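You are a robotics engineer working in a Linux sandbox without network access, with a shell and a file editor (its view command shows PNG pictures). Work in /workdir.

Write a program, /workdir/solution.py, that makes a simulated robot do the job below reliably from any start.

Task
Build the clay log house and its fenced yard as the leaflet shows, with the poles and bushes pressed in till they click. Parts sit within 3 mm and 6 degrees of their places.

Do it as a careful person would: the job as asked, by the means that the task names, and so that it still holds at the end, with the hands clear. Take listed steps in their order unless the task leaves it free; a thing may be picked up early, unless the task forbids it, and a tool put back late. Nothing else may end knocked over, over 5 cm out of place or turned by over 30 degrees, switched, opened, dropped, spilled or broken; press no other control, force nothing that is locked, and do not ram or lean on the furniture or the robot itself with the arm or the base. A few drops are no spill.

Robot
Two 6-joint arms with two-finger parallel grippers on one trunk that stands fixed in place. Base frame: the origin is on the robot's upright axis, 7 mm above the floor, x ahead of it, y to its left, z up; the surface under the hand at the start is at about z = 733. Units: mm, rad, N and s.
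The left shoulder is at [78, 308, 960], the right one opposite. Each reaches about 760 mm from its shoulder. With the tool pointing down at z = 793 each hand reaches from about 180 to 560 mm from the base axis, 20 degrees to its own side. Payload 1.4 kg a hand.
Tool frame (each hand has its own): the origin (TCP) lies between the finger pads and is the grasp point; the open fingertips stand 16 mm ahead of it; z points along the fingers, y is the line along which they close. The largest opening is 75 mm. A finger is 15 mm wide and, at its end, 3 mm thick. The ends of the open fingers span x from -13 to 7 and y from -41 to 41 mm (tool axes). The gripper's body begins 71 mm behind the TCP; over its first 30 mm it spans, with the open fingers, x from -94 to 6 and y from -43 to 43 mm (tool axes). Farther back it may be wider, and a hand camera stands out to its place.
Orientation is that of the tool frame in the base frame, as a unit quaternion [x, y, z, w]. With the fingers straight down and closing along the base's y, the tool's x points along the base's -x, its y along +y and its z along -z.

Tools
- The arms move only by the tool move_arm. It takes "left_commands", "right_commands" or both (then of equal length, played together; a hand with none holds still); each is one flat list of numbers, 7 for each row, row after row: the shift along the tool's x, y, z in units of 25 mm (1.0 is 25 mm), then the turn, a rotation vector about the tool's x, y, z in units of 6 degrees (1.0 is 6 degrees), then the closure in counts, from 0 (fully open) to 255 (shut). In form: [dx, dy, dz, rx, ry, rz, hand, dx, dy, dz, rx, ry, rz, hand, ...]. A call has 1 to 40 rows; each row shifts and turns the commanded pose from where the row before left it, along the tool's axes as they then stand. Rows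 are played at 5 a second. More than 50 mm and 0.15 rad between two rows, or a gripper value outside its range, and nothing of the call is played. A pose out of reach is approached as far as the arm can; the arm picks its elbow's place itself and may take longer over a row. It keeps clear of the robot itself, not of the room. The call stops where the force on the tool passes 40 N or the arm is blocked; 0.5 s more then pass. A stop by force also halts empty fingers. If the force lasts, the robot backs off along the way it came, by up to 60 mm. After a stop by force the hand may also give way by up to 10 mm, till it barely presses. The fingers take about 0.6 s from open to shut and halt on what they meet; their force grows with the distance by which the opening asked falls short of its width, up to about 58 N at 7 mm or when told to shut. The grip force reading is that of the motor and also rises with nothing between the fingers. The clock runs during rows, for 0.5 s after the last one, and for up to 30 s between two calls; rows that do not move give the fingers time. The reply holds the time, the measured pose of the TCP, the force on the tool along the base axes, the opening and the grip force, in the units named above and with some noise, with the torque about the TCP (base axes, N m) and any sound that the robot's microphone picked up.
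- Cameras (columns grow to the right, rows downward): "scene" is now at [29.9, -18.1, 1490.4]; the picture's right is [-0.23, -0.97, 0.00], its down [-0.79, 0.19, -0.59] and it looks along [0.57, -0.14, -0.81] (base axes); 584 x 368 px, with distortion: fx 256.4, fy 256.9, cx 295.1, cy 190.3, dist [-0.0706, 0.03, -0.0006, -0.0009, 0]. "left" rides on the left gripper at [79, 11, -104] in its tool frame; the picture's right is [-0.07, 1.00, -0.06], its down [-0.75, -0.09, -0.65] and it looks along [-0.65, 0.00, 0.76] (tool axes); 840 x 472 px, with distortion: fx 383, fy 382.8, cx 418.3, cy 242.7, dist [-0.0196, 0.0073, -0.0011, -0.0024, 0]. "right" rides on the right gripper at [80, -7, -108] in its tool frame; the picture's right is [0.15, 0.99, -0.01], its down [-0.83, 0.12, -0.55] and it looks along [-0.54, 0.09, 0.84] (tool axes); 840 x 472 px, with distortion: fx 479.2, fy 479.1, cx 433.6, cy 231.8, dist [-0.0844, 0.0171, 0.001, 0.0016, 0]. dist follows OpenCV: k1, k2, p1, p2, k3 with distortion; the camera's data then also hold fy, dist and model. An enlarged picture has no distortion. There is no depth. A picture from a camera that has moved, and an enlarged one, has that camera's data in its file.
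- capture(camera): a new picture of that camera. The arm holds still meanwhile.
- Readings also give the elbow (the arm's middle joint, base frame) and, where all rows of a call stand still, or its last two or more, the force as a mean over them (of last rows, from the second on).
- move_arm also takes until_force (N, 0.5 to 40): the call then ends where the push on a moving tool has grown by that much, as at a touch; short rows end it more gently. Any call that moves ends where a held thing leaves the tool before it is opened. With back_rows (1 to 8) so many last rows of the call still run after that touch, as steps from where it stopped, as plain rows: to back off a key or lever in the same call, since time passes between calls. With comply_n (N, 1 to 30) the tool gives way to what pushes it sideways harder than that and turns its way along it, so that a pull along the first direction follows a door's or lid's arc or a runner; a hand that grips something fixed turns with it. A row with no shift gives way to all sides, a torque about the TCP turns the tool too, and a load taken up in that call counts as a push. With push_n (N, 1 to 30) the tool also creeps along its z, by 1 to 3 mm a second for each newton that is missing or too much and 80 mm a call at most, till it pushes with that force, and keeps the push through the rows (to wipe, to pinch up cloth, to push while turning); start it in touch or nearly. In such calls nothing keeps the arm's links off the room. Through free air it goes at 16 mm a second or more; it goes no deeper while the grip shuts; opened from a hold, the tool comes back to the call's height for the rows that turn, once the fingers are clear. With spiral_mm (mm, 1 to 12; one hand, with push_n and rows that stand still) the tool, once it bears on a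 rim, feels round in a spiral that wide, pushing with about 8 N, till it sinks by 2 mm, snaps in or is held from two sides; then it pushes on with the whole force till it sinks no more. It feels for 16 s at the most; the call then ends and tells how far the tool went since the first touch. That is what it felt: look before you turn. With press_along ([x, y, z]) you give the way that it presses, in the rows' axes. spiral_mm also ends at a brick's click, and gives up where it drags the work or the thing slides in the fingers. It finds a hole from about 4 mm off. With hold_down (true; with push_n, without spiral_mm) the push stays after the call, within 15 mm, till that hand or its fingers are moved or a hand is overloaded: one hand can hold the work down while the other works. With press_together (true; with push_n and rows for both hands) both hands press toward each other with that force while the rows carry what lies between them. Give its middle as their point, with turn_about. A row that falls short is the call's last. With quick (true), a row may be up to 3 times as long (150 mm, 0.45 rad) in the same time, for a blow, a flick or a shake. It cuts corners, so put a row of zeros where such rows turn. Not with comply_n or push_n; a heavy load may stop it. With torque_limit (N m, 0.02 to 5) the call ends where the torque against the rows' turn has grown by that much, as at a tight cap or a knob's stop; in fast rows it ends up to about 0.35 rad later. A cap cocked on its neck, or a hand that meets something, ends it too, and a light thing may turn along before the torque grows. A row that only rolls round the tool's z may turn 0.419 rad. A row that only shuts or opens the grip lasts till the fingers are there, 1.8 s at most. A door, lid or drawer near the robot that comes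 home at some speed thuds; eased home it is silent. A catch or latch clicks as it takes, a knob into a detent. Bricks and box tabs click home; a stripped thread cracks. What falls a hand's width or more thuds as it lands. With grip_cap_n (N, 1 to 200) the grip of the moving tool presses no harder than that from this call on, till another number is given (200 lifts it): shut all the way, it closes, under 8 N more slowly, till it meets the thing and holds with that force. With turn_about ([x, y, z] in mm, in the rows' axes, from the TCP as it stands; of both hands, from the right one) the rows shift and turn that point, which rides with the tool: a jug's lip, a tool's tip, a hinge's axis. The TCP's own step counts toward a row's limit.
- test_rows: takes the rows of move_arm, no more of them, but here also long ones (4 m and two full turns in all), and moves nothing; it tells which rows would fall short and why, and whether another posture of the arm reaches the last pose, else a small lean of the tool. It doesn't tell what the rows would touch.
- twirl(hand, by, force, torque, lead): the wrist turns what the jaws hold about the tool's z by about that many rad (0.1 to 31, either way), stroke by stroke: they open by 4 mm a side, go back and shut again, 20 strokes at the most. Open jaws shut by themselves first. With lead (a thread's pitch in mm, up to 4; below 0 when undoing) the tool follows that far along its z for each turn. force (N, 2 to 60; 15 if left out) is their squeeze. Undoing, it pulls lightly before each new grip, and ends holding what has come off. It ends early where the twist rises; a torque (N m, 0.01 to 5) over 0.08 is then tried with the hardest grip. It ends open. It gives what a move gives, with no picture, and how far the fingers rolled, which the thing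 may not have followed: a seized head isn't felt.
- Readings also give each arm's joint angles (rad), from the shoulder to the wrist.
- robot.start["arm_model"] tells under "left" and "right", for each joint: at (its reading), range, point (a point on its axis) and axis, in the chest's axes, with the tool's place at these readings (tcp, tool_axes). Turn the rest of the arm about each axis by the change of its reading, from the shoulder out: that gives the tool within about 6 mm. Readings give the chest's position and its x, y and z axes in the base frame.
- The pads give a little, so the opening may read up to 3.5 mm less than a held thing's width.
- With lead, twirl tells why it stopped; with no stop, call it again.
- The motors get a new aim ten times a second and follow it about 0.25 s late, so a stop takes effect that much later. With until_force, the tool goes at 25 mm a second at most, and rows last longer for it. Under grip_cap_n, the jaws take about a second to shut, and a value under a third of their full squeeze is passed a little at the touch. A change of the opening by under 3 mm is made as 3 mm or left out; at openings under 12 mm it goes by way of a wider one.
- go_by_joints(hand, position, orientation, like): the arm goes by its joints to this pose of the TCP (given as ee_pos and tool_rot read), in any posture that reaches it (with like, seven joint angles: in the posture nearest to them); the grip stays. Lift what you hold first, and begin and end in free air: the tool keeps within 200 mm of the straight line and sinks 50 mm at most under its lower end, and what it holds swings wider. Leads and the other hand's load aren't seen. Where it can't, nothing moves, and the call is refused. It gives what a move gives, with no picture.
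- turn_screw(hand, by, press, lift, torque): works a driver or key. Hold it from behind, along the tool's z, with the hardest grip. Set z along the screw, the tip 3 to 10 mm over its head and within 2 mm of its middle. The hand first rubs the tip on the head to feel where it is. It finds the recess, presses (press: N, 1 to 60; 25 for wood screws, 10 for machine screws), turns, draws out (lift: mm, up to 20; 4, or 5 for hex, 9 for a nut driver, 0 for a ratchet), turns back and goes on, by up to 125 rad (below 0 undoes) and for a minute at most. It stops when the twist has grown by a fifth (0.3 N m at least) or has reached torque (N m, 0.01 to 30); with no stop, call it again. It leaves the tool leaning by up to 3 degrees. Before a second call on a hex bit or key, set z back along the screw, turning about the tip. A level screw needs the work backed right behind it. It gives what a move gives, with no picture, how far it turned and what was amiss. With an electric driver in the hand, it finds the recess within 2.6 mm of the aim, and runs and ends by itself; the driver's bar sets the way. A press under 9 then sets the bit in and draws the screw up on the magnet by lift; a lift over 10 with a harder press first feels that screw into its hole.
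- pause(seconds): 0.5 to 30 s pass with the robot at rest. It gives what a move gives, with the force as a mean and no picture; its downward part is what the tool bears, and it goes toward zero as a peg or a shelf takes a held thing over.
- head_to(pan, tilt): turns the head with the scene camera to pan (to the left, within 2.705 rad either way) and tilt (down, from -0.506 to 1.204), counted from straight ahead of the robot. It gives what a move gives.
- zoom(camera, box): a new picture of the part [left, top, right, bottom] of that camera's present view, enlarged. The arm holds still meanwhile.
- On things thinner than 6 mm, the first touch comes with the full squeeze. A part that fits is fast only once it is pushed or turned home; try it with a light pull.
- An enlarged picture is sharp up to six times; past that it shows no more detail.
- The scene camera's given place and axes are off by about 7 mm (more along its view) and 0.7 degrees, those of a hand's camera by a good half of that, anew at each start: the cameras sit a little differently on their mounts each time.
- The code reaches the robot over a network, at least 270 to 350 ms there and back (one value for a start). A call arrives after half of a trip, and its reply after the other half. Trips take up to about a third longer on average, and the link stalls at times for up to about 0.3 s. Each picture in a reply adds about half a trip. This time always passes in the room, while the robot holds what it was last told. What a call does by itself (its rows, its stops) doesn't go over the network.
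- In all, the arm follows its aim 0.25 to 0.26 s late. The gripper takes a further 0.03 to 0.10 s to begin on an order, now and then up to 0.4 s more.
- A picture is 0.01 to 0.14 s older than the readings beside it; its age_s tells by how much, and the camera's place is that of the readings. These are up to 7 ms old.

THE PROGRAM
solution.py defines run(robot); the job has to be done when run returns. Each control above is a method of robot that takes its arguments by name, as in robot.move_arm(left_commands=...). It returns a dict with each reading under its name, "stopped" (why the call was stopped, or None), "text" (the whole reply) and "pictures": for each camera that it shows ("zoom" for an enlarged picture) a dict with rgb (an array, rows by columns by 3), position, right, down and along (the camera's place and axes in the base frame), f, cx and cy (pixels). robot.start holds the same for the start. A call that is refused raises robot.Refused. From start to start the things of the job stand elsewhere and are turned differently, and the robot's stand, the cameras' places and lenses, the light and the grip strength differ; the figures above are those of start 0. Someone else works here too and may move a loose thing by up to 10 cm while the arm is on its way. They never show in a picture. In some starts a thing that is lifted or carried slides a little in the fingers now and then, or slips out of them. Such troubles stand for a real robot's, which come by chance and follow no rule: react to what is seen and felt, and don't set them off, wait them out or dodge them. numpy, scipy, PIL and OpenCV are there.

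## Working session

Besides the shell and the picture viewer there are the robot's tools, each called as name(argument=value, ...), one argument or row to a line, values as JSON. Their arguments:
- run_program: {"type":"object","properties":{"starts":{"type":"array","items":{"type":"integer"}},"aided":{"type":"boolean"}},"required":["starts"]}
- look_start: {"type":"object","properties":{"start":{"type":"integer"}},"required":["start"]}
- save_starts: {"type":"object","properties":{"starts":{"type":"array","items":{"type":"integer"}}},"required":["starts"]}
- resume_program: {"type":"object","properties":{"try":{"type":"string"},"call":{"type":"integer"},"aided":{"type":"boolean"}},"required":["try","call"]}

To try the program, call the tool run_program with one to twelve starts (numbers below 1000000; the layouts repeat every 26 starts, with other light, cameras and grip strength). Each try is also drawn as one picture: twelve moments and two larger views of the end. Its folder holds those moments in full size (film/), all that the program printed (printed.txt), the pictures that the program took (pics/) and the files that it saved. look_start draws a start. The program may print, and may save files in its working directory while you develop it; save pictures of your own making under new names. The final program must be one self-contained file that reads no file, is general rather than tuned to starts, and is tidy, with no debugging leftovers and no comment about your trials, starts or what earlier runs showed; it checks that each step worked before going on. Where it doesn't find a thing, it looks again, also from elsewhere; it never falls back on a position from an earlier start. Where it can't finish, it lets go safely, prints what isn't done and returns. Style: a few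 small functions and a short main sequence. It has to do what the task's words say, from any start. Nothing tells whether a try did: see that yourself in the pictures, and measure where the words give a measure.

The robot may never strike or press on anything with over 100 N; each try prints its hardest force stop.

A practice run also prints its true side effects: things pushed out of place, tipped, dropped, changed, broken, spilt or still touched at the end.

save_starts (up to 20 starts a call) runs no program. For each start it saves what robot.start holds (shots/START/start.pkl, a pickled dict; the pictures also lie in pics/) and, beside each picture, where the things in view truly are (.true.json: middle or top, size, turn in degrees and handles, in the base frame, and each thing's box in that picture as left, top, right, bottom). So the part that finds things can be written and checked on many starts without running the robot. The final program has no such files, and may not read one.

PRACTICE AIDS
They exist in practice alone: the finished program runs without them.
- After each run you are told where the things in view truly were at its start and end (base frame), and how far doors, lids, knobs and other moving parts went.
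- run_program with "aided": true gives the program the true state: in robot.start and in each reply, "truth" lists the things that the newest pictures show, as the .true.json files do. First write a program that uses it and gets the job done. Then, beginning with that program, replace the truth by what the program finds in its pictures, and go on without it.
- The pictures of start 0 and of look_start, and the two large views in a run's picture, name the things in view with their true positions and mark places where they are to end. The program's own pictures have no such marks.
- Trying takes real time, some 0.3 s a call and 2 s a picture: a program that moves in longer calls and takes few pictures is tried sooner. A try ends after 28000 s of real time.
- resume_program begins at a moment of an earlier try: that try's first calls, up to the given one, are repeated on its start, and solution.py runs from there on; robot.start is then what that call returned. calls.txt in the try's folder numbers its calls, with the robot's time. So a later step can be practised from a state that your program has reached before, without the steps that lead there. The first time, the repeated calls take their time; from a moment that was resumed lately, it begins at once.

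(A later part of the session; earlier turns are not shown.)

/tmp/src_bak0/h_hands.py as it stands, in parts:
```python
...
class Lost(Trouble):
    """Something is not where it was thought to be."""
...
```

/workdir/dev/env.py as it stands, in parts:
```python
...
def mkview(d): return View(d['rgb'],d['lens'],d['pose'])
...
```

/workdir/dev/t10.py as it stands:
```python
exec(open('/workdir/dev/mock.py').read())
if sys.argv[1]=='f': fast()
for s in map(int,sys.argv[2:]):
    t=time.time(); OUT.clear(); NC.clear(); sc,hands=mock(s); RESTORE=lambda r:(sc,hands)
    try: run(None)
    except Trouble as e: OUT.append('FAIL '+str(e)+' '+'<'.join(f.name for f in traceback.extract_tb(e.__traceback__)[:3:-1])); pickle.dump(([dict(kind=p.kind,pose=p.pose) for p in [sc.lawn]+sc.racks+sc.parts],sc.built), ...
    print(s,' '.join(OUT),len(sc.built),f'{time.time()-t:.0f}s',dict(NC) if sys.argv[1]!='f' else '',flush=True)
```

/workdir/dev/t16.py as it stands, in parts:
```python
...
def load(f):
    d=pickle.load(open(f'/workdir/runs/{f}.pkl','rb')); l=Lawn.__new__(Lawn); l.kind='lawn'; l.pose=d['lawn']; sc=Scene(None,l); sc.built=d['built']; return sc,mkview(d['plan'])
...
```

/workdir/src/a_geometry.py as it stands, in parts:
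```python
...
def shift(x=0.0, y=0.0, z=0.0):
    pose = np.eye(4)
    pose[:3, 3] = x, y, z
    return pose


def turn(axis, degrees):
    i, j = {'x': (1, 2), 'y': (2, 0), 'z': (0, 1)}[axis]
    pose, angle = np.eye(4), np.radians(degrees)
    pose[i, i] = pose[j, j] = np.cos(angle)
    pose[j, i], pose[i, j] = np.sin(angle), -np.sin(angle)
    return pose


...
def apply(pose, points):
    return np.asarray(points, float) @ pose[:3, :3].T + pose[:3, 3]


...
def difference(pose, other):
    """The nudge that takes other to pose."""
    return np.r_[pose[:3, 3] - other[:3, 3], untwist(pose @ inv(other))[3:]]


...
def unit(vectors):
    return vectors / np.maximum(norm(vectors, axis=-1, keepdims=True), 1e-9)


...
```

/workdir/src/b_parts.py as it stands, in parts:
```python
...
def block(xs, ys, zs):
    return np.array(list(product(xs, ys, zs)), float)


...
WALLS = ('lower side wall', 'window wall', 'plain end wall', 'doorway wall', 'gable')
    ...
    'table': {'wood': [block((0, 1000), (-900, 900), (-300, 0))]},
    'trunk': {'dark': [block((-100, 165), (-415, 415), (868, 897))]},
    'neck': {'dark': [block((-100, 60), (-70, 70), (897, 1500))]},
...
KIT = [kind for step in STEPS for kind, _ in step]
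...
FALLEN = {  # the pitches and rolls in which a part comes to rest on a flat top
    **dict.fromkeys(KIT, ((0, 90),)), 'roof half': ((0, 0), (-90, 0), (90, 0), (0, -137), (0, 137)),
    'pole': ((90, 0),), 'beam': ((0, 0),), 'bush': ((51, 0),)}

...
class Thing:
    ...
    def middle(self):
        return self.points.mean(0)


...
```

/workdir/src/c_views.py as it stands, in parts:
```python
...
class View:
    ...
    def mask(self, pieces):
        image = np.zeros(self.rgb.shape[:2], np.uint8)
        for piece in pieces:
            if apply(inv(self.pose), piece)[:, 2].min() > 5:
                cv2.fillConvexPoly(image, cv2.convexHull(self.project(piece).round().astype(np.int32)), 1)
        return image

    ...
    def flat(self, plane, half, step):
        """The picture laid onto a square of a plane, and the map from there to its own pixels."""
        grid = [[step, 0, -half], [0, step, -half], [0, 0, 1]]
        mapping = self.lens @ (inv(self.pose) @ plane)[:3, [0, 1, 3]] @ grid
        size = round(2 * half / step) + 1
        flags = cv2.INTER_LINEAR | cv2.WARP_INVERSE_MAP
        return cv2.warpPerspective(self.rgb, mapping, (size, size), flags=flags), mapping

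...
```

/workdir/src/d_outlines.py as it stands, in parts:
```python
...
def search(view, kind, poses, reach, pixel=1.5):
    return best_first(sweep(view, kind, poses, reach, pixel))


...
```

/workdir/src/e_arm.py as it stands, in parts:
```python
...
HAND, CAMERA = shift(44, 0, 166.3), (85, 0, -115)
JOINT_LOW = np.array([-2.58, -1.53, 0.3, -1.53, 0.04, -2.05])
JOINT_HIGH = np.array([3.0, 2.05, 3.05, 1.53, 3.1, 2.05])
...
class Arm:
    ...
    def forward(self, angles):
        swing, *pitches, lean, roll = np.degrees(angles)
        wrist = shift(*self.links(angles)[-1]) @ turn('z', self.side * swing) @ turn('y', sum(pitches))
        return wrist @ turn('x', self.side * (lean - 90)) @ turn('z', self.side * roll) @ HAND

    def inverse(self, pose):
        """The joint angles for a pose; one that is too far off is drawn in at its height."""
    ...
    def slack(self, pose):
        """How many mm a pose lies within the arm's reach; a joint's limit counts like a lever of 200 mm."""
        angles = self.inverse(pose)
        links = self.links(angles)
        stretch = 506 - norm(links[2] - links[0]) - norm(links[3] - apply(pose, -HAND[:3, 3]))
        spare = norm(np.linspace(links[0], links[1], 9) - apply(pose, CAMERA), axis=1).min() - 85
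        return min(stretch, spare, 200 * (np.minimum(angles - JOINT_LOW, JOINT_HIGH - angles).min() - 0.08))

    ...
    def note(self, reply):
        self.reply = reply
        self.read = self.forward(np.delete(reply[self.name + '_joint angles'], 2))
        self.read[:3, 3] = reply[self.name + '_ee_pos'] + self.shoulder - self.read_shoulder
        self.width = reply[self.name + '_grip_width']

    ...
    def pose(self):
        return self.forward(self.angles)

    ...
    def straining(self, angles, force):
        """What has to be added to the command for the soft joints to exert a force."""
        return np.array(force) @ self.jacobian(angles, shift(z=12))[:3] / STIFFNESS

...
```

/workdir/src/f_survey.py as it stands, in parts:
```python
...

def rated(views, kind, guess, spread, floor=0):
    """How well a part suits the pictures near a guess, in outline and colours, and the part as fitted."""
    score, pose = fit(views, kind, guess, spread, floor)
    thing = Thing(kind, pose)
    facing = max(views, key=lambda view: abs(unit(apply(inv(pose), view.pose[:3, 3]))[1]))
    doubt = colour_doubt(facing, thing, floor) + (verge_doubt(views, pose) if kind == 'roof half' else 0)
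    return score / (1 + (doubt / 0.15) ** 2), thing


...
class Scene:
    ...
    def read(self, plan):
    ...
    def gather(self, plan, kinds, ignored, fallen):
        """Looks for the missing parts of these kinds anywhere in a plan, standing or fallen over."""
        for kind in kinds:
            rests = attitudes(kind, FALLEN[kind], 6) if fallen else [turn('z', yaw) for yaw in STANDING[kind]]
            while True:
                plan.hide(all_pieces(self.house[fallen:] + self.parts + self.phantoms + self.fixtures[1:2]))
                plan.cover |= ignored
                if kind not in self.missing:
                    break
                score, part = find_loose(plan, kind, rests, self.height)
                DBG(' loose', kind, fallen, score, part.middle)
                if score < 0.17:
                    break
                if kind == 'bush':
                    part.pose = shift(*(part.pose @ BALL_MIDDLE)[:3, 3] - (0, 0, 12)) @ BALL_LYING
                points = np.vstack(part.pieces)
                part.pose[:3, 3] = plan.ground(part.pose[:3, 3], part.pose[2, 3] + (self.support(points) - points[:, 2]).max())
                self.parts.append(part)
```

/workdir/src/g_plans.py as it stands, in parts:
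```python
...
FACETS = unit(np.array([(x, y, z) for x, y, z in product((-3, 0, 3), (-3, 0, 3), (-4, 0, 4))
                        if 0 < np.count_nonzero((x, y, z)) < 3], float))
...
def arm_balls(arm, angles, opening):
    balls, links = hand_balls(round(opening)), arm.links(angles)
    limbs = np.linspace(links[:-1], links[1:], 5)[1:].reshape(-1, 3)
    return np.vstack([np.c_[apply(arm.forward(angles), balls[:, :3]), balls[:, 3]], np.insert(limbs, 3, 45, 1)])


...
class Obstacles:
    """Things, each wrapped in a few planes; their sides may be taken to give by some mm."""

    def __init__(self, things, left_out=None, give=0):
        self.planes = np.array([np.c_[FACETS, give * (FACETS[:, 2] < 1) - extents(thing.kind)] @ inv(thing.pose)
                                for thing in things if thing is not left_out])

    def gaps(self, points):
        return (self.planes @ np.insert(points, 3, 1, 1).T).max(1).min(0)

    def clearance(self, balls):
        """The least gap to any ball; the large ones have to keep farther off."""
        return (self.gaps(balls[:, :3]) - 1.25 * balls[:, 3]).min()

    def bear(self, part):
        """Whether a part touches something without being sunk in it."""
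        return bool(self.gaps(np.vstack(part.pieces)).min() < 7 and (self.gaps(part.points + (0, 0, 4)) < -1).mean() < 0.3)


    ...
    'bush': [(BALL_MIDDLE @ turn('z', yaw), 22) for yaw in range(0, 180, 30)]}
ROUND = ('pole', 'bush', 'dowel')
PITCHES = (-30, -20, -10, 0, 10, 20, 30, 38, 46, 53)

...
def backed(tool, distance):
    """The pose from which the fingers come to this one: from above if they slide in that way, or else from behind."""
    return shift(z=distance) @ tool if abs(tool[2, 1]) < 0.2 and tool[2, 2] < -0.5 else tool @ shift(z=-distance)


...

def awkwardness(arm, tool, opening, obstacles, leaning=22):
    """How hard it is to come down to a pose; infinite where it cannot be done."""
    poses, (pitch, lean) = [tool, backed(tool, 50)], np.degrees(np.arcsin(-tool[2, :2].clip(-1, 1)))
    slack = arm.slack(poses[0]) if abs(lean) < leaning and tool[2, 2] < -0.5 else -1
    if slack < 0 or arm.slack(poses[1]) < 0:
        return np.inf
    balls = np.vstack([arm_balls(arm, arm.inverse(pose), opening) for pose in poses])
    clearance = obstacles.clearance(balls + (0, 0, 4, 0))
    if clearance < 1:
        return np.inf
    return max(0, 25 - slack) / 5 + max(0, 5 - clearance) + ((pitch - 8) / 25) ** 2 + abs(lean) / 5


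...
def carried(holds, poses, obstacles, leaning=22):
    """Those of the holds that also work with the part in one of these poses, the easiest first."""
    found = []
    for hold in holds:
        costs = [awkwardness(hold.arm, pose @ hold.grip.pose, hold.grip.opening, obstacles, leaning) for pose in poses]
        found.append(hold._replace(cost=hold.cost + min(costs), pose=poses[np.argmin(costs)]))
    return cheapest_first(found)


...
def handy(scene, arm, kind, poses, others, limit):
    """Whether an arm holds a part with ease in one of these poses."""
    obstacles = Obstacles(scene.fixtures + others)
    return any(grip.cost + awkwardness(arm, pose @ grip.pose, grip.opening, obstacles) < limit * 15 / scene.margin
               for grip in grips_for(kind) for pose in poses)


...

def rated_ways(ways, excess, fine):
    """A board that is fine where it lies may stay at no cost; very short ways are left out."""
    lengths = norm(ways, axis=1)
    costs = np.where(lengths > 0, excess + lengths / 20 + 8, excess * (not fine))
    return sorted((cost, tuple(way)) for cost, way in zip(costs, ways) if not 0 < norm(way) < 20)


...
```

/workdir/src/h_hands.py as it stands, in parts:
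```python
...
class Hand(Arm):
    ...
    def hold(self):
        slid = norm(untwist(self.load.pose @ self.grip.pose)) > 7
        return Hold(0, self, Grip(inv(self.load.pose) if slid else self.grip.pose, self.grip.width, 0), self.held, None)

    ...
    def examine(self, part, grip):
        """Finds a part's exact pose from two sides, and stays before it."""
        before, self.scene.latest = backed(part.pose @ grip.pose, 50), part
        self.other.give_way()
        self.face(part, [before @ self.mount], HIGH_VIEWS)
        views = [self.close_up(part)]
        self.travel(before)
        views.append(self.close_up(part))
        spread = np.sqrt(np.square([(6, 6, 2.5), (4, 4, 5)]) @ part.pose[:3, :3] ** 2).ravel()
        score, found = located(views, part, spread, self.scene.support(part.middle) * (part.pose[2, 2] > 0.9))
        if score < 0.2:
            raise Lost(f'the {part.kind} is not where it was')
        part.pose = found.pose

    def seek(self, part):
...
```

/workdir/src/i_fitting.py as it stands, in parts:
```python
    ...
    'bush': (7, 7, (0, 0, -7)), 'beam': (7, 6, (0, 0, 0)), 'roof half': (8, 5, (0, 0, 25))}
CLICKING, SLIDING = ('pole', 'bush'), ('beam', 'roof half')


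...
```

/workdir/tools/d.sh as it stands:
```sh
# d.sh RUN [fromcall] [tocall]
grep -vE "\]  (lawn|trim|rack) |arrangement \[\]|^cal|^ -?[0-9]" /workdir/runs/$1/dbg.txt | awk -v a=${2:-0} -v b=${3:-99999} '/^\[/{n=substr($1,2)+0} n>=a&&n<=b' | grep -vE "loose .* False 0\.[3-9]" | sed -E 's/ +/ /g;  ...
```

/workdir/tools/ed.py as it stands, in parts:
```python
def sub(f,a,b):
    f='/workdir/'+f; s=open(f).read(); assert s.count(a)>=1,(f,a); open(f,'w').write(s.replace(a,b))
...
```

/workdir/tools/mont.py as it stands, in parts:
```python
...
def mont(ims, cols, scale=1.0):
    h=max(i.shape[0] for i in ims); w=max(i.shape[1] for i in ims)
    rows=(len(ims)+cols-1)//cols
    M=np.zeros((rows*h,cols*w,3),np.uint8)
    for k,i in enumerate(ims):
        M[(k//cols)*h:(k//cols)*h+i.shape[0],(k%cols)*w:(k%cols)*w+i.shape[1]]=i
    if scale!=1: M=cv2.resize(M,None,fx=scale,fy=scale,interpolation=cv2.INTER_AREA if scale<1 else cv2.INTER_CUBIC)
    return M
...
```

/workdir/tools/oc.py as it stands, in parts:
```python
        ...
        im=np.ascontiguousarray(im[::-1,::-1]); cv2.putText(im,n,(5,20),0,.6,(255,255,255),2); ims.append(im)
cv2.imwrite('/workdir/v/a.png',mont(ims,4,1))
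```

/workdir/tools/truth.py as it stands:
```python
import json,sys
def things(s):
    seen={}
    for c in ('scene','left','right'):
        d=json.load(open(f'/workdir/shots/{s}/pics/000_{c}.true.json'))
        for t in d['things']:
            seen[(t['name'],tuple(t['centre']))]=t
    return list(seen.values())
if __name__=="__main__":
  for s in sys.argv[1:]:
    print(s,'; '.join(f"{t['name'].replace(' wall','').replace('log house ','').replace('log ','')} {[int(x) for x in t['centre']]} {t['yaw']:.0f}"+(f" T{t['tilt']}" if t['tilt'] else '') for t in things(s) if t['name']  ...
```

```bash
cd /workdir && cat > dev/ck.py <<'E'
# load a checkpoint offline: sc,hands=ck('034_start0',724)
exec(open('/workdir/dev/env.py').read())
class Spy: pass
def DBG(*a): print(*a) if VERB else 0
VERB=0
def LOCATED(*a): pass
def SOUGHT(*a): pass
def ck(run,n):
    class U(pickle.Unpickler):
        def persistent_load(s,k): return None if k=='robot' else globals()[k]
    return U(open(f'/workdir/runs/{run}/ck{n}.pkl','rb')).load()
def log(run): return pickle.load(open(f'/workdir/runs/{run}/log.pkl','rb'))['replies']
E
cat > dev/t30.py <<'E'
exec(open('/workdir/dev/ck.py').read())
R=log('034_start0')
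for n in (722,723,724): print(n,R[n-1][0],R[n-1][2]['text'][:900],'\n')
sc,hands=ck('034_start0',724); h=hands[1]
a=h.angles; print(a,JOINT_LOW,JOINT_HIGH)
for f in (10,18,26,33): print(f,a+h.straining(a,(0,0,-f))-h.offsets)
E
python3 dev/t30.py
```

```text
722 move_arm time_s: 1141.0
left_ee_pos: [326.4, 303.8, 1180.2]
left_tool_rot: [-0.002, 0.922, 0.012, 0.386]
left_wrist_force: [0.0, -0.7, -3.2]
left_torque: [0.0, -0.05, 0.08]
left_grip_width: 74.8
left_gripper_force: 0.1
left_joint angles: [0.003, -0.312, 0.0, 1.389, 1.272, 1.597, -0.003]
left_elbow: [-1.0, 300.1, 1210.9]
right_ee_pos: [310.3, 90.8, 781.7]
right_tool_rot: [-0.154, 0.967, 0.025, 0.2]
right_wrist_force: [-1.1, 0.0, 2.8]
right_torque: [-0.04, -0.01, 0.02]
right_grip_width: 20.8
right_gripper_force: 57.9
right_joint angles: [1.04, 0.78, 0.0, 1.552, 0.51, 1.845, 0.682]
right_elbow: [164.0, -123.0, 1148.1]
right joints allow a turn about the tool's z of: [1.396, -2.793]
chest position: [0.0, 0.0, 960.0]
chest axes: [[1.0, 0.0, 0.0], [0.0, 1.0, 0.0], [0.0, 0.0, 1.0]]
head pan, tilt: [0.0, 1.052] 

723 move_arm time_s: 1142.4
left_ee_pos: [326.4, 303.8, 1180.2]
left_tool_rot: [-0.002, 0.922, 0.012, 0.386]
left_wrist_force: [-1.5, 0.3, -2.9]
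left_torque: [0.02, -0.07, 0.06]
left_grip_width: 74.8
left_gripper_force: 0.1
left_joint angles: [0.003, -0.312, 0.0, 1.389, 1.272, 1.597, -0.003]
left_elbow: [-1.0, 300.1, 1210.9]
right_ee_pos: [309.1, 90.6, 780.2]
right_tool_rot: [-0.154, 0.968, 0.025, 0.198]
right_wrist_force: [1.6, 2.3, 8.1]
right_torque: [-0.03, 0.01, 0.04]
right_grip_width: 20.8
right_gripper_force: 58.1
right_joint angles: [1.042, 0.782, 0.0, 1.553, 0.508, 1.843, 0.686]
right_elbow: [164.2, -122.1, 1147.1]
right joints allow a turn about the tool's z of: [0.0, -2.793]
chest position: [-0.1, 0.0, 960.0]
chest axes: [[1.0, 0.0, 0.0001], [0.0, 1.0, 0.0], [-0.0001, 0.0, 1.0]]
head pan, tilt: [0.0, 1.052] 

724 move_arm time_s: 1143.8
left_ee_pos: [326.4, 303.8, 1180.2]
left_tool_rot: [-0.002, 0.922, 0.012, 0.386]
left_wrist_force: [-1.5, -0.5, -2.7]
left_torque: [0.02, -0.06, 0.03]
left_grip_width: 74.8
left_gripper_force: 0.0
left_joint angles: [0.003, -0.312, 0.0, 1.389, 1.272, 1.597, -0.003]
left_elbow: [-1.0, 300.1, 1210.9]
right_ee_pos: [309.1, 90.6, 780.4]
right_tool_rot: [-0.155, 0.967, 0.026, 0.199]
right_wrist_force: [0.8, 2.4, 9.8]
right_torque: [0.03, 0.01, 0.02]
right_grip_width: 20.8
right_gripper_force: 58.2
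right_joint angles: [1.042, 0.778, 0.0, 1.557, 0.504, 1.843, 0.684]
right_elbow: [164.0, -123.1, 1148.0]
right hand out of reach, approached as far as the arm can: row 3 (row 3: the arm would meet the robot's body; short by 16.0 mm and 0.052 rad)
right joints allow a turn about the tool's z of: [0.0, -2.793]
chest position: [-0.1, 0.0, 960.0]
chest axes: [[1.0, 0.0, 0.0001], [0.0, 1.0 

[1.02 0.78 1.57 0.53 1.81 0.68] [-2.58 -1.53  0.3  -1.53  0.04 -2.05] [3.   2.05 3.05 1.53 3.1  2.05]
10 [1.04 0.83 1.59 0.54 1.83 0.68]
18 [1.04 0.88 1.62 0.56 1.82 0.68]
26 [1.04 0.92 1.64 0.59 1.8  0.68]
33 [1.04 0.96 1.66 0.62 1.79 0.69]
```

```bash
cd /workdir && cat >> dev/t30.py <<'E'
ob=Obstacles(sc.fixtures[1:3])
for f in (0,10,12,14,16,18,26,33):
    b=a+h.straining(a,(0,0,-f)); B=arm_balls(h,b,22); g=ob.gaps(B[:,:3])-B[:,3]; print(f,difference(h.forward(b),h.forward(a)),ob.clearance(B),g.min(),g.argmin(),B[g.argmin()])
import re
# all 'meet the robot' events
for d in sorted(glob.glob('/workdir/runs/0[123]*/log.pkl')):
    try: R=pickle.load(open(d,'rb'))['replies']
    except Exception as e: continue
    for n,(nm,kw,r) in enumerate(R):
        for l in r.get('text','').split('\n'):
            if 'out of reach' in l: s=l.split()[0]; print(d.split('/')[3],n,nm,l[:200],r.get(s+'_ee_pos'))
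E
python3 dev/t30.py | tail -n +65 | cut -c1-260 | head -70
```

```text
chest axes: [[1.0, 0.0, 0.0001], [0.0, 1.0 

[1.02 0.78 1.57 0.53 1.81 0.68] [-2.58 -1.53  0.3  -1.53  0.04 -2.05] [3.   2.05 3.05 1.53 3.1  2.05]
10 [1.04 0.83 1.59 0.54 1.83 0.68]
18 [1.04 0.88 1.62 0.56 1.82 0.68]
26 [1.04 0.92 1.64 0.59 1.8  0.68]
33 [1.04 0.96 1.66 0.62 1.79 0.69]
0 [ 0.  0.  0. -0.  0.  0.] 2.871108290170014 10.371108290170014 1 [205.37  44.01 855.1   30.  ]
10 [-18.6  -25.31 -30.86  -5.46   4.36   0.15] 5.2416880622064355 12.741688062206435 1 [193.22  26.36 835.74  30.  ]
12 [-22.47 -30.61 -36.54  -6.55   5.23   0.17] 6.574192148621137 14.074192148621137 1 [190.74  22.75 832.21  30.  ]
14 [-26.38 -35.98 -42.05  -7.64   6.11   0.19] 7.806708746046638 15.306708746046638 1 [188.24  19.11 828.8   30.  ]
16 [-30.33 -41.42 -47.39  -8.73   6.98   0.2 ] 8.940315742807115 16.440315742807115 1 [185.73  15.45 825.5   30.  ]
18 [-34.32 -46.92 -52.56  -9.82   7.86   0.2 ] 9.976137575168309 17.47613757516831 1 [183.22  11.78 822.32  30.  ]
26 [-50.64 -69.49 -71.51 -14.17  11.37   0.19] 19.7749041641232 27.2749041641232 1 [173.08  -3.05 810.73  30.  ]
33 [-65.3  -89.85 -85.79 -17.98  14.44   0.12] 28.449231712676124 35.949231712676124 1 [164.16 -16.12 802.05  30.  ]
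020_start0 65 move_arm left hand out of reach, approached as far as the arm can: row 8 (row 8: joint 6 at its end (1 is at the shoulder); short by 4.0 mm and 0.035 rad) [447.5, 235.3, 912.4]
020_start10 65 move_arm left hand out of reach, approached as far as the arm can: row 6 (row 6: joint 6 at its end (1 is at the shoulder); short by 4.0 mm and 0.035 rad) [450.2, 275.4, 937.3]
020_start4 65 move_arm left hand out of reach, approached as far as the arm can: row 6 (row 6: joint 6 at its end (1 is at the shoulder); short by 6.0 mm and 0.052 rad) [418.9, 460.5, 951.0]
020_start4 68 move_arm left hand out of reach, approached as far as the arm can: row 4 (row 4: joint 6 at its end (1 is at the shoulder); short by 3.0 mm and 0.105 rad) [430.2, 481.1, 920.2]
020_start4 75 move_arm right hand out of reach, approached as far as the arm can: row 1 (row 1: joint 6 at its end (1 is at the shoulder); short by 5.0 mm and 0.017 rad) [377.1, -129.1, 934.8]
020_start4 78 move_arm right hand out of reach, approached as far as the arm can: row 1 (row 1: joint 4 at its end (1 is at the shoulder); short by 10.0 mm and 0.07 rad) [205.2, -271.6, 1072.3]
024_start1 335 move_arm left hand out of reach, approached as far as the arm can: row 17 (row 17: the arm would meet the other arm; short by 19.0 mm and 0.105 rad) [387.3, 127.4, 952.6]
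024_start1 338 move_arm right hand out of reach, approached as far as the arm can: row 1 (row 1: the arm would meet the other arm; short by 12.0 mm and 0.035 rad) [266.2, 18.8, 809.0]
024_start1 339 move_arm right hand out of reach, approached as far as the arm can: row 1 (row 1: the arm would meet the other arm; short by 4.0 mm and 0.017 rad) [266.4, 18.7, 809.1]
024_start1 367 move_arm right hand out of reach, approached as far as the arm can: row 1 (row 1: the arm would meet the other arm; short by 6.0 mm and 0.017 rad) [262.4, 11.5, 804.1]
024_start1 819 move_arm left hand out of reach, approached as far as the arm can: row 2 (row 2: the arm would meet the other arm; short by 4.0 mm and 0.052 rad) [396.0, 3.2, 862.9]
024_start1 820 move_arm left hand out of reach, approached as far as the arm can: row 1 (row 1: the arm would meet the other arm; short by 7.0 mm and 0.035 rad) [395.6, 3.5, 861.0]
028_start1 27 move_arm right hand out of reach, approached as far as the arm can: row 3 (row 3: the arm would meet the robot's body; short by 32.0 mm and 0.0 rad) [216.0, -343.7, 916.1]
030_start1 508 move_arm right hand out of reach, approached as far as the arm can: row 14 (row 14: joint 4 at its end (1 is at the shoulder); short by 7.0 mm and 0.035 rad) [431.4, 123.8, 898.4]
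030_start5 420 move_arm left hand out of reach, approached as far as the arm can: row 10 (row 10: the arm would meet the robot's body; short by 48.0 mm and 0.035 rad) [123.6, -16.0, 1151.0]
033_start5 462 move_arm right hand out of reach, approached as far as the arm can: row 9 (row 9: the arm would meet the robot's body; short by 24.0 mm and 0.087 rad) [381.4, 21.3, 779.5]
033_start5 485 move_arm right hand out of reach, approached as far as the arm can: row 9 (row 9: joint 4 at its end (1 is at the shoulder); short by 6.0 mm and 0.07 rad) [345.1, 0.1, 807.0]
033_start5 487 move_arm right hand out of reach, approached as far as the arm can: row 1 (row 1: joint 4 at its end (1 is at the shoulder); short by 8.0 mm and 0.0 rad) [345.1, 0.2, 807.4]
034_start0 723 move_arm right hand out of reach, approached as far as the arm can: row 3 (row 3: the arm would meet the robot's body; short by 16.0 mm and 0.052 rad) [309.1, 90.6, 780.4]
034_start0 749 move_arm right hand out of reach, approached as far as the arm can: row 3 (row 3: the arm would meet the robot's body; short by 15.0 mm and 0.035 rad) [307.7, 90.8, 780.0]
034_start0 775 move_arm right hand out of reach, approached as far as the arm can: row 3 (row 3: the arm would meet the robot's body; short by 12.0 mm and 0.035 rad) [309.1, 89.9, 780.1]
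```

```bash
cd /workdir && ls runs/034_start0 | grep -v "^[osgk][0-9]" | head -40; ls runs/034_start0/film; grep -l test_rows dev/*.py
```

```text
calls.txt
ck134.pkl
ck146.pkl
ck198.pkl
ck243.pkl
ck289.pkl
ck343.pkl
ck372.pkl
ck386.pkl
ck436.pkl
ck453.pkl
ck511.pkl
ck557.pkl
ck571.pkl
ck619.pkl
ck63.pkl
ck647.pkl
ck662.pkl
ck724.pkl
ck750.pkl
ck776.pkl
dbg.txt
film
film.png
log.pkl
pics
printed.txt
solution.py
00_0s.png
01_38s.png
02_72s.png
03_120s.png
04_171s.png
05_288s.png
06_396s.png
07_562s.png
08_787s.png
09_933s.png
10_1091s.png
11_1226s.png
```

View /workdir/runs/034_start0/film.png

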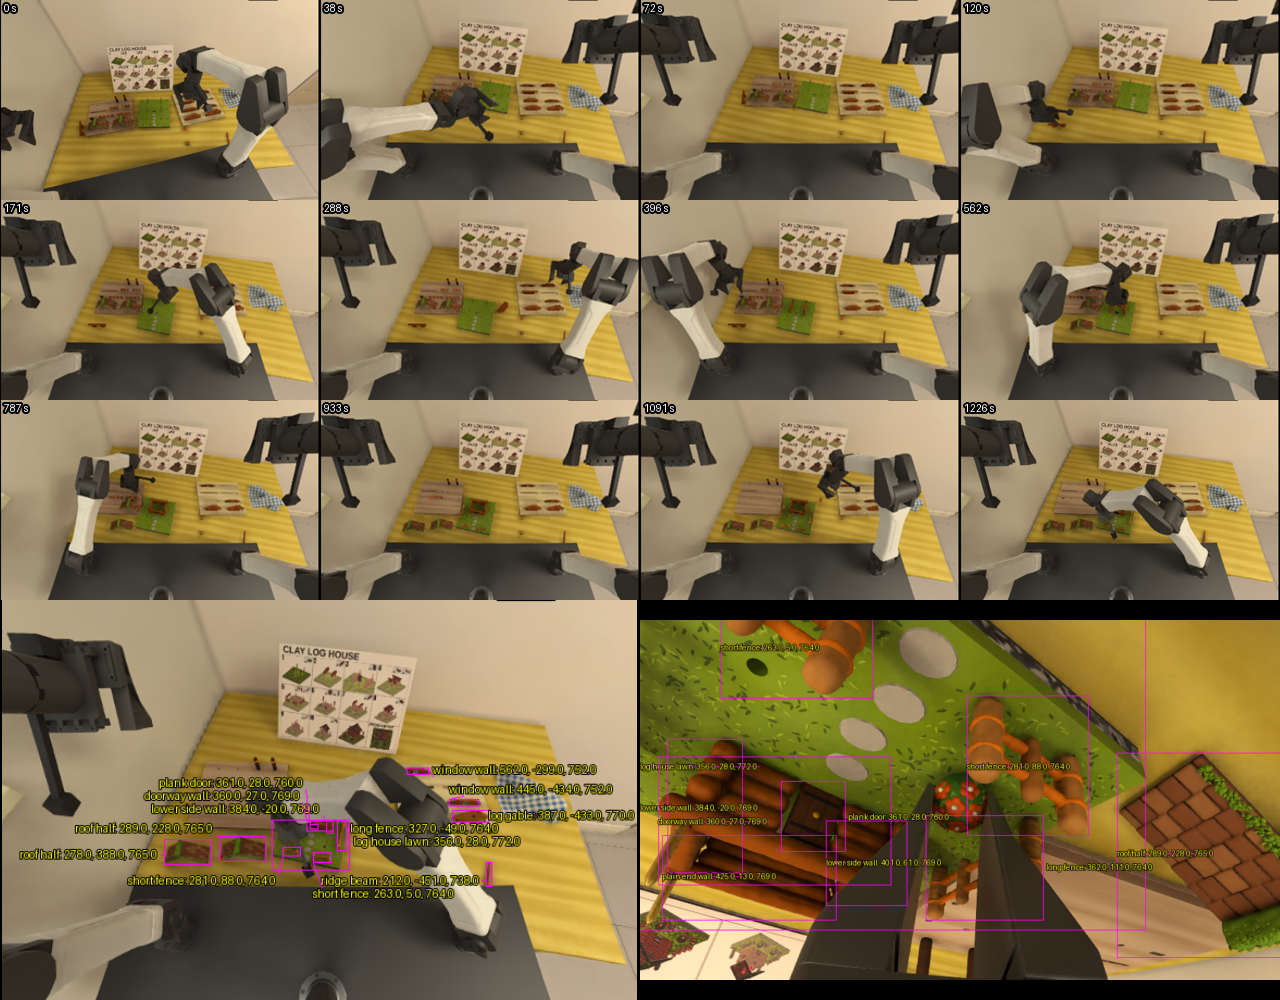

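```bash
cd /workdir && bash tools/d.sh 033_start5 445 500 | cut -c1-200; cat > dev/t31.py <<'E'
exec(open('/workdir/dev/ck.py').read())
R=log('033_start5'); ks=sorted(int(os.path.basename(f)[2:-4]) for f in glob.glob('/workdir/runs/033_start5/ck*.pkl')); print(ks)
sc,hands=ck('033_start5',[k for k in ks if k>440][0]); h=hands[1]
for n in (462,463,485,486):
    r=R[n-1][2]; h.note(r); a=h.angles; print(n,r['right_joint angles'],r['right_wrist_force'],len(R[n-1][1].get('right_commands',[]))/7,[l for l in r['text'].split('\n') if 'reach' in l]); print(h.pose[:3])
    for f in (0,10,18,26,33):
        b=a+h.straining(a,(0,0,-f)); print('  ',f,b,apply(h.forward(b),CAMERA),h.slack(h.forward(b)))
E
python3 dev/t31.py
```

```text
[448] gripped [0.1 -0.3 -1 -0.3 0.4 -0 ] 21.5
[449] fetched bush right 4.7
[453] located #35 bush 0.3 [5.4 -0.6 -2.6 -2.4 4.3 -0 ] 0.38 
[458] landed [0.8 0.8 -1.8 0 -0.4 0.1] [-1.7, -0.4, 5.9]
[459] probed [-0.5 0.6 3.9 -0.1 -0 0.4] [0.3, 0.8, 7.9]
[460] pushed 10 [-1.2 0.2 2.8 -0.2 0.2 0.2] [-2.2, -1.6, 13.6] []
[461] pushed 18 [-3.9 -3.3 -0.7 -0.8 0.7 0.3] [-0.4, 0.0, 20.9] []
[462] pushed 26 [-6.8 -4.8 -5.8 -1.5 1.4 0.4] [0.1, -0.9, 24.6] []
[463] TROUBLE Stuck('the right arm falls short') heed < play < slide < press < insert < place_part | 
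ckpt 463
[481] surveyed; missing [] wall [516 0.5]
[481] fetched bush right 3.05
[484] located #36 bush 0.3 [14.5 -1.6 12.6 -6.8 -81.6 -0 ] 0.44 
[486] TROUBLE Stuck('the right arm falls short') heed < play < jump < stroke < insert < place_part | 
ckpt 486
[488] TROUBLE Stuck('the right arm falls short') heed < play < slide < withdraw | 
ckpt 488
[63, 132, 158, 187, 236, 264, 294, 322, 351, 379, 406, 413, 463, 486, 488]
462 [0.867, 0.668, 0.0, 1.813, 0.236, 1.981, 0.853] [0.1, -0.9, 24.6] 7.0 []
[[ -0.83  -0.01   0.56 383.89]
 [  0.     1.     0.02  23.72]
 [ -0.56   0.02  -0.83 779.64]]
   0 [0.87 0.68 1.8  0.24 2.   0.77] [249.13  21.57 827.46] 139.2005702247987
   10 [0.87 0.73 1.84 0.31 1.96 0.77] [224.88  -1.91 809.21] 145.42395578197613
   18 [0.87 0.78 1.86 0.37 1.92 0.77] [205.57 -20.71 798.77] 150.47757836071497
   26 [0.87 0.82 1.89 0.43 1.89 0.77] [186.68 -39.12 791.84] 155.59677323002498
   33 [0.87 0.86 1.91 0.48 1.86 0.77] [170.73 -54.66 788.5 ] 160.12910954500444
463 [0.864, 0.668, 0.0, 1.815, 0.236, 1.981, 0.853] [-0.2, -1.1, 25.1] 9.0 ["right hand out of reach, approached as far as the arm can: row 9 (row 9: the arm would meet the robot's body; short by 24.0 mm and 0.087 rad)"]
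[[ -0.83  -0.01   0.56 384.18]
 [  0.     1.     0.02  22.71]
 [ -0.56   0.02  -0.83 779.05]]
   0 [0.87 0.68 1.8  0.24 2.   0.77] [249.48  21.04 827.04] 139.22834236461608
   10 [0.87 0.73 1.84 0.31 1.96 0.77] [225.25  -2.29 808.87] 145.43457452237269
   18 [0.87 0.78 1.86 0.37 1.92 0.77] [205.97 -20.96 798.45] 150.47405175732314
   26 [0.87 0.82 1.89 0.43 1.89 0.77] [187.1  -39.26 791.52] 155.57873415775293
   33 [0.87 0.86 1.91 0.48 1.86 0.77] [171.15 -54.71 788.15] 160.09807721708256Traceback (most recent call last):
  File "/workdir/dev/t31.py", line 5, in <module>
    r=R[n-1][2]; h.note(r); a=h.angles; print(n,r['right_joint angles'],r['right_wrist_force'],len(R[n-1][1].get('right_commands',[]))/7,[l for l in r['text'].split('\n') if 'reach' in l]); print(h.pose[:3])
                 ~~~~~~^^^
  File "/workdir/src/e_arm.py", line 76, in note
    self.read = self.forward(np.delete(reply[self.name + '_joint angles'], 2))
                                       ~~~~~^^^^^^^^^^^^^^^^^^^^^^^^^^^^^
KeyError: 'right_joint angles'
```

```bash
cd /workdir && cat > tools/scores.py <<'E'
import sys,re,glob,collections
out=collections.defaultdict(list)
for d in sys.argv[1:]:
  for f in sorted(glob.glob(f'/workdir/runs/{d}*/dbg.txt')):
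    L=[l for l in open(f) if not re.search(r'\]  (lawn|trim|rack) ',l)]; A=open(f).readlines()
    for i,l in enumerate(A):
        m=re.search(r'located #(\d+) ([a-z ]+) ([\d.]+) ',l)
        if m: out[m.group(2),'fit' if ' lawn ' in A[i-1] else 'exam'].append((float(m.group(3)),f.split('/')[3].replace('_start','/')+'#'+m.group(1)))
for k,v in sorted(out.items()):
    v.sort(); print(k,len(v),'median',v[len(v)//2][0],' '.join(f'{s}({n})' for s,n in v[:5]))
E
python3 tools/scores.py 030 031 032 033 034
```

```text
('ball', 'exam') 2 median 0.59 0.47(030/1#2) 0.59(030/1#37)
('ball', 'fit') 2 median 0.26 0.04(030/1#39) 0.26(030/1#40)
('beam', 'exam') 7 median 0.68 0.33(034/4#1) 0.49(033/2#2) 0.58(033/2#63) 0.68(032/1#1) 0.69(031/1#23)
('beam', 'fit') 8 median 0.69 0.63(031/1#25) 0.65(032/1#3) 0.66(033/3#67) 0.68(033/2#65) 0.69(033/3#66)
('bush', 'exam') 36 median 0.3 0.0(033/5#31) 0.26(030/1#41) 0.3(031/1#1) 0.3(031/1#2) 0.3(031/1#3)
('door', 'exam') 17 median 0.62 0.28(034/4#20) 0.47(034/4#17) 0.48(033/3#16) 0.53(034/13#16) 0.55(034/4#22)
('door', 'fit') 15 median 0.63 0.5(033/3#13) 0.52(033/3#18) 0.54(033/3#14) 0.55(034/0#17) 0.57(030/5#13)
('doorway wall', 'exam') 8 median 0.77 0.59(034/0#19) 0.69(034/0#1) 0.74(033/2#17) 0.74(034/13#1) 0.77(030/1#17)
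('doorway wall', 'fit') 12 median 0.71 0.48(034/0#21) 0.57(033/3#21) 0.59(033/3#22) 0.64(030/1#19) 0.64(033/2#19)
('gable', 'exam') 7 median 0.67 0.65(031/1#20) 0.66(033/2#55) 0.67(033/3#55) 0.67(033/3#58) 0.68(034/4#5)
('gable', 'fit') 16 median 0.66 0.45(033/2#62) 0.58(031/1#19) 0.59(033/2#56) 0.62(033/2#57) 0.64(031/1#18)
('long fence', 'exam') 16 median 0.61 0.41(033/3#4) 0.57(033/5#25) 0.58(030/1#34) 0.58(030/5#27) 0.58(033/2#30)
('long fence', 'fit') 22 median 0.61 0.57(034/0#42) 0.58(033/5#27) 0.58(033/5#30) 0.59(030/5#29) 0.59(034/0#43)
('lower side wall', 'exam') 30 median 0.76 0.28(034/13#10) 0.58(034/13#13) 0.62(034/0#8) 0.64(034/13#12) 0.69(034/0#9)
('lower side wall', 'fit') 35 median 0.75 0.62(030/1#12) 0.66(030/1#11) 0.67(030/1#7) 0.67(034/0#11) 0.67(034/0#7)
('plain end wall', 'exam') 9 median 0.76 0.75(030/5#2) 0.75(033/3#23) 0.75(034/0#24) 0.76(033/5#16) 0.76(033/5#2)
('plain end wall', 'fit') 14 median 0.7 0.48(034/0#26) 0.66(030/1#22) 0.68(030/5#20) 0.68(033/3#25) 0.69(030/5#18)
('pole', 'exam') 7 median 0.62 0.55(033/2#44) 0.58(033/3#44) 0.59(031/1#8) 0.62(033/3#46) 0.63(033/2#46)
('pole', 'fit') 9 median 0.67 0.62(031/1#10) 0.64(033/3#45) 0.66(031/1#9) 0.67(033/2#47) 0.67(033/3#48)
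('roof half', 'exam') 16 median 0.44 0.26(033/2#66) 0.29(030/1#1) 0.3(033/3#1) 0.37(034/0#32) 0.38(032/1#4)
('roof half', 'fit') 74 median 0.44 0.25(033/2#73) 0.27(033/2#74) 0.32(033/2#75) 0.35(033/2#76) 0.36(033/2#67)
('short fence', 'exam') 16 median 0.57 0.52(034/0#33) 0.53(033/5#22) 0.56(030/1#24) 0.56(030/5#24) 0.56(033/2#24)
('short fence', 'fit') 25 median 0.64 0.58(034/0#31) 0.58(034/0#35) 0.59(034/0#34) 0.61(030/5#26) 0.61(033/2#29)
('window wall', 'exam') 7 median 0.8 0.74(031/1#11) 0.76(033/3#52) 0.78(033/2#49) 0.8(033/2#48) 0.8(033/2#52)
('window wall', 'fit') 12 median 0.65 0.6(031/1#16) 0.63(033/2#51) 0.64(031/1#15) 0.64(033/3#51) 0.65(031/1#13)
```

```bash
cd /workdir && cat > dev/t32.py <<'E'
exec(open('/workdir/dev/env.py').read())
ims=[]
for f in sorted(glob.glob('/workdir/runs/03*/o*.pkl')):
    txt=open(os.path.dirname(f)+'/dbg.txt').read(); n=int(f[-7:-4])
    if f'#{n} door 0' not in txt: continue
    V,t=pickle.load(open(f,'rb'))
    for x in V:
        v=mkview(x); eye=unit(apply(inv(t['pose']),v.pose[:3,3]))
        if abs(eye[1])<.25: continue
        im=v.flat(t['pose']@shift(0,3*np.sign(eye[1]),9)@turn('x',-90),20,.25)[0]; im=(255*(bgr(im)/255)**.7).astype(np.uint8)[:,20:-20].copy()
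        cv2.putText(im,f.split('/')[3].replace('_start','/')[1:]+f'#{n}'+'+-'[int(eye[1]<0)],(2,12),0,.4,(255,255,255),1); ims.append(im)
print(len(ims)); cv2.imwrite('/workdir/v/a.png',mont(ims,14,1))
E
python3 dev/t32.py
```

```text
47
```

View /workdir/v/a.png

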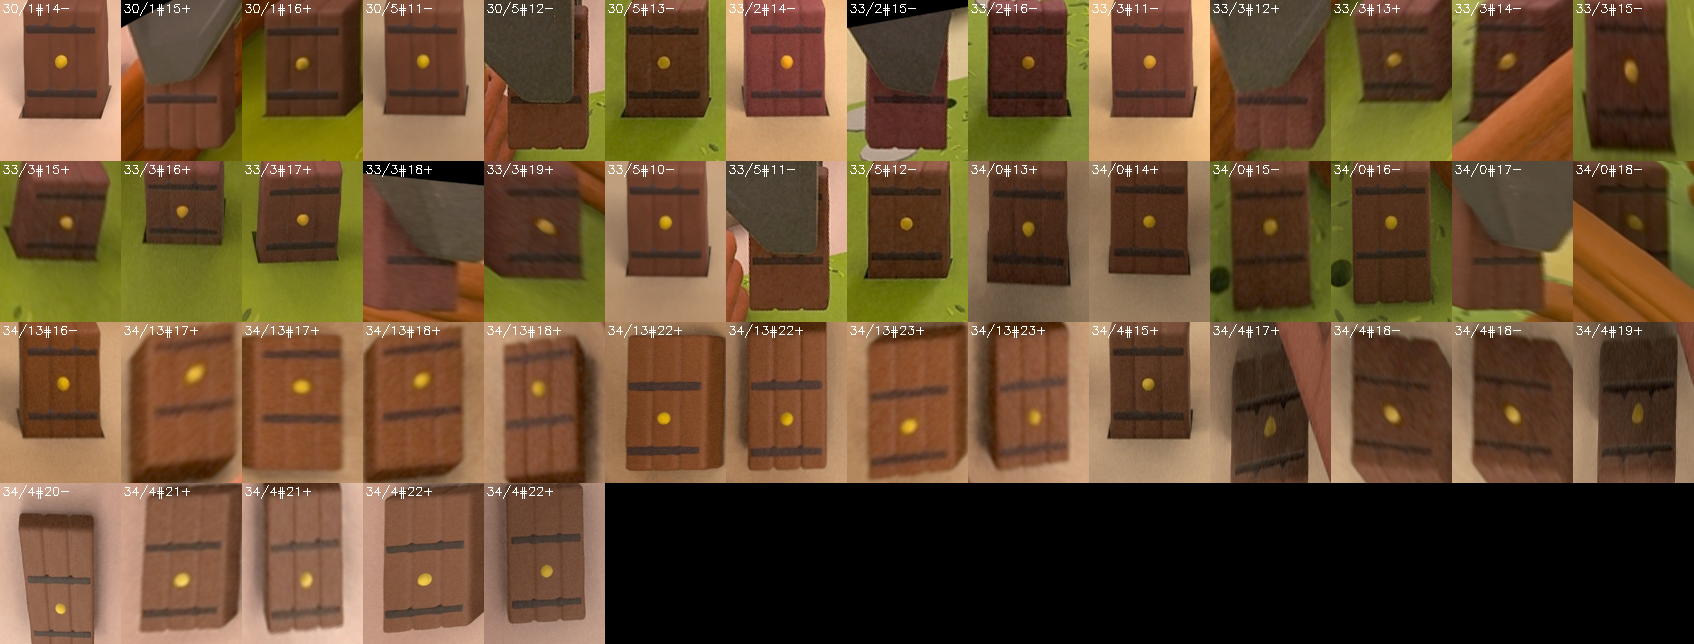

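```bash
cd /workdir && grep -h " loose " runs/03*/dbg.txt | sed -E 's/.* loose //; s/ \[.*//' | awk '{s=$NF; $NF=""; a[$0]=a[$0]" "s} END{for(k in a) print k, a[k]}' | python3 -c "
import sys,re
for l in sys.stdin:
    k=re.sub(r'[\d.]+','',l).strip(); v=sorted(map(float,re.findall(r'[\d.]+',l))); print(k,len(v),v[:8],v[len(v)//2])"; ls dev/*.py | tr '\n' ' '; cat tools/all.sh; cat tools/ed.py
```

```text
lower side wall False 3 [0.4, 0.76, 0.81] 0.76
door True 1 [0.57] 0.57
roof half True 4 [0.06, 0.07, 0.07, 0.07] 0.07
beam False 34 [0.49, 0.49, 0.49, 0.49, 0.49, 0.5, 0.5, 0.5] 0.6
roof half False 77 [0.03, 0.03, 0.03, 0.03, 0.29, 0.35, 0.35, 0.35] 0.47
bush False 66 [0.19, 0.2, 0.21, 0.21, 0.21, 0.22, 0.22, 0.22] 0.48
doorway wall False 11 [0.68, 0.7, 0.7, 0.7, 0.7, 0.7, 0.71, 0.71] 0.7
dev/an5.py dev/an6.py dev/an7.py dev/base.py dev/cal0.py dev/ck.py dev/dbg.py dev/e1.py dev/e10.py dev/e2.py dev/e3.py dev/e4.py dev/e5.py dev/e6.py dev/e7.py dev/e8.py dev/e9.py dev/env.py dev/kin.py dev/m1.py dev/m2.py dev/m3.py dev/mock.py dev/reg0.py dev/t1.py dev/t10.py dev/t11.py dev/t12.py dev/t13.py dev/t14.py dev/t15.py dev/t16.py dev/t17.py dev/t18.py dev/t19.py dev/t2.py dev/t20.py dev/t21.py dev/t22.py dev/t23.py dev/t3.py dev/t30.py dev/t31.py dev/t32.py dev/t4.py dev/t5.py dev/t6.py dev/t7.py dev/t8.py dev/t9.py dev/v0.py dev/v1.py dev/v2.py export OMP_NUM_THREADS=1 OPENBLAS_NUM_THREADS=1; cd /workdir
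(python3 dev/t10.py $1 0 1 2 3 4 5 6 7 8 9 > /tmp/s0.txt 2>&1 &  python3 dev/t10.py $1 10 11 12 13 14 15 16 17 18 19 > /tmp/s1.txt 2>&1; wait); cat /tmp/s0.txt /tmp/s1.txt | grep -v "looking again"
def sub(f,a,b):
    f='/workdir/'+f; s=open(f).read(); assert s.count(a)>=1,(f,a); open(f,'w').write(s.replace(a,b))
def cut(f,a,b,new):
    f='/workdir/'+f; s=open(f).read(); i=s.index(a); j=s.index(b,i+1) if b else len(s); open(f,'w').write(s[:i]+new+s[j:])
```

```bash
cd /workdir && cp -r src /tmp/src_bak4 && cat > /tmp/e.py <<'E'
exec(open('/workdir/tools/ed.py').read())
sub('src/b_parts.py',"(-415, 415), (868, 897))","(-415, 415), (700, 897))")
sub('src/b_parts.py',"""    **dict.fromkeys(KIT, ((0, 90),)), 'roof half': ((0, 0), (-90, 0), (90, 0), (0, -137), (0, 137)),
    'pole'""","""    **dict.fromkeys(KIT, ((0, 90),)), **dict.fromkeys(WALLS, ((0, 0), (0, 90))),
    'roof half': ((0, 0), (-90, 0), (90, 0), (0, -137), (0, 137)), 'pole'""")
sub('src/f_survey.py',"if score < 0.17:","if score < (0.5 if kind in WALLS and not fallen else 0.17):")
sub('src/f_survey.py','''def rated(views''','''def knob_up(views, pose):
    """A door's pose, turned end for end if its yellow knob shows below its middle."""
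    def shine(pose):
        contrasts = [0]
        for view in views:
            face = 3 * np.sign(apply(inv(pose), view.pose[:3, 3])[1])
            _, green, blue = view.rgb[view.mask([apply(pose, block((-4, 4), [face], (11, 17)))]) > view.cover].T + 10.0
            contrasts += [np.percentile(green - blue, 97) / np.median(green)] if len(green) > 20 else []
        return max(contrasts)

    turned = pose @ shift(z=18) @ turn('y', 180)
    return turned if shine(turned) > max(shine(pose) + 0.3, 0.8) else pose


def rated(views''')
sub('src/g_plans.py','''their sides may be taken to give by some mm."""''','''they may be taken to give by some mm, their tops by half of it."""''')
sub('src/g_plans.py',"give * (FACETS[:, 2] < 1)","give / (1 + (FACETS[:, 2] == 1))")
sub('src/g_plans.py','''def awkwardness(arm, tool, opening, obstacles, leaning=22):
    """How hard it is to come down to a pose; infinite where it cannot be done."""
    poses, (pitch, lean) = [tool, backed(tool, 50)], np.degrees(np.arcsin(-tool[2, :2].clip(-1, 1)))
    slack = arm.slack(poses[0]) if abs(lean) < leaning and tool[2, 2] < -0.5 else -1
''','''def awkwardness(arm, kind, pose, grip, obstacles, leaning=22):
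    """How hard it is to come down to a grip on a part in this pose; infinite where it cannot be done."""
    tool = pose @ grip.pose
    poses, (pitch, lean) = [tool, backed(tool, 50)], np.degrees(np.arcsin(-tool[2, :2].clip(-1, 1)))
    slack = arm.slack(poses[0]) if abs(lean) < leaning and tool[2, 2] < -0.5 else -1
    if kind in CLICKING and pose[2, 2] > 0.99:  # the command for a firm push lies nearer to the trunk
        slack = min(slack, apply(tool, CAMERA)[0] - 255)
''')
sub('src/g_plans.py',"arm.inverse(pose), opening) for pose in poses])","arm.inverse(pose), grip.opening) for pose in poses])")
sub('src/g_plans.py',"awkwardness(hold.arm, pose @ hold.grip.pose, hold.grip.opening, obstacles, leaning)","awkwardness(hold.arm, hold.part.kind, pose, hold.grip, obstacles, leaning)")
sub('src/g_plans.py',"awkwardness(arm, pose @ grip.pose, grip.opening, obstacles)","awkwardness(arm, kind, pose, grip, obstacles)")
sub('src/i_fitting.py',"CLICKING, SLIDING = ('pole', 'bush'), ('beam', 'roof half')\n","")
sub('src/g_plans.py',"ROUND = ('pole', 'bush', 'dowel')\n","ROUND, CLICKING, SLIDING = ('pole', 'bush', 'dowel'), ('pole', 'bush'), ('beam', 'roof half')\n")
sub('src/h_hands.py',"""        before, self.scene.latest = backed(part.pose @ grip.pose, 50), part
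""","""        least = 0.2 if part.kind in ('roof half', 'bush') or part is self.scene.latest else 0.36
        before, self.scene.latest = backed(part.pose @ grip.pose, 50), part
""")
sub('src/h_hands.py',"""        if score < 0.2:
            raise Lost(f'the {part.kind} is not where it was')
        part.pose = found.pose
""","""        if score < least:
            raise Lost(f'the {part.kind} is not where it was')
        part.pose = knob_up(views, found.pose) if part.kind == 'door' else found.pose
""")
E
python3 /tmp/e.py; grep -n "awkwardness" src/*.py dev/mock.py dev/t10.py dev/t21.py | cut -c1-120; cat > dev/t33.py <<'E'
exec(open('/workdir/dev/env.py').read())
import inspect
src=open('/workdir/src/f_survey.py').read(); a=src.index('def knob_up'); b=src.index('def rated'); exec(src[a:b].replace("return turned if","return shine(pose),shine(turned) #"))
for f in sorted(glob.glob('/workdir/runs/03*/o*.pkl')):
    txt=open(os.path.dirname(f)+'/dbg.txt').read(); n=int(f[-7:-4])
    if f'#{n} door 0' not in txt: continue
    V,t=pickle.load(open(f,'rb')); vs=[mkview(x) for x in V]
    for v,x in zip(vs,V): v.cover=x['cover']
    print(f.split('/')[3].replace('_start','/')[1:]+f'#{n}',np.round(knob_up(vs,t['pose']),2),end='; ')
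E
python3 dev/t33.py
```

```text
src/g_plans.py:152:def awkwardness(arm, kind, pose, grip, obstacles, leaning=22):
src/g_plans.py:180:        costs = [awkwardness(hold.arm, hold.part.kind, pose, hold.grip, obstacles, leaning) for pose 
src/g_plans.py:308:    return any(grip.cost + awkwardness(arm, kind, pose, grip, obstacles) < limit * 15 / scene.margin
30/1#14 [2.74 0.33]; 30/1#15 [0.   0.38]; 30/1#16 [2.23 1.19]; 30/5#11 [3.15 0.37]; 30/5#12 [0.  0.5]; 30/5#13 [2.47 1.21]; 33/2#14 [2.91 0.7 ]; 33/2#15 [0.   0.23]; 33/2#16 [2.46 1.15]; 33/3#11 [2.44 0.45]; 33/3#12 [0.   0.34]; 33/3#13 [1.83 1.76]; 33/3#14 [1.91 0.44]; 33/3#15 [2.39 1.1 ]; 33/3#16 [2.39 0.8 ]; 33/3#17 [2.58 1.92]; 33/3#18 [0.   0.26]; 33/3#19 [1.89 1.33]; 33/5#10 [3.07 0.38]; 33/5#11 [0.  0.5]; 33/5#12 [2.62 1.28]; 34/0#13 [2.57 1.8 ]; 34/0#14 [2.66 0.48]; 34/0#15 [2.11 0.5 ]; 34/0#16 [2.63 1.94]; 34/0#17 [0.   0.38]; 34/0#18 [1.55 0.6 ]; 34/13#16 [2.97 0.62]; 34/13#17 [2.08 0.53]; 34/13#18 [2.07 0.52]; 34/13#22 [0.53 2.64]; 34/13#23 [0.5  2.01]; 34/4#15 [1.84 0.47]; 34/4#16 [1.23 1.4 ]; 34/4#17 [0.38 1.42]; 34/4#18 [0.44 2.12]; 34/4#19 [0.51 1.75]; 34/4#20 [0.31 0.31]; 34/4#21 [0.35 1.68]; 34/4#22 [0.36 1.9 ]; 
```

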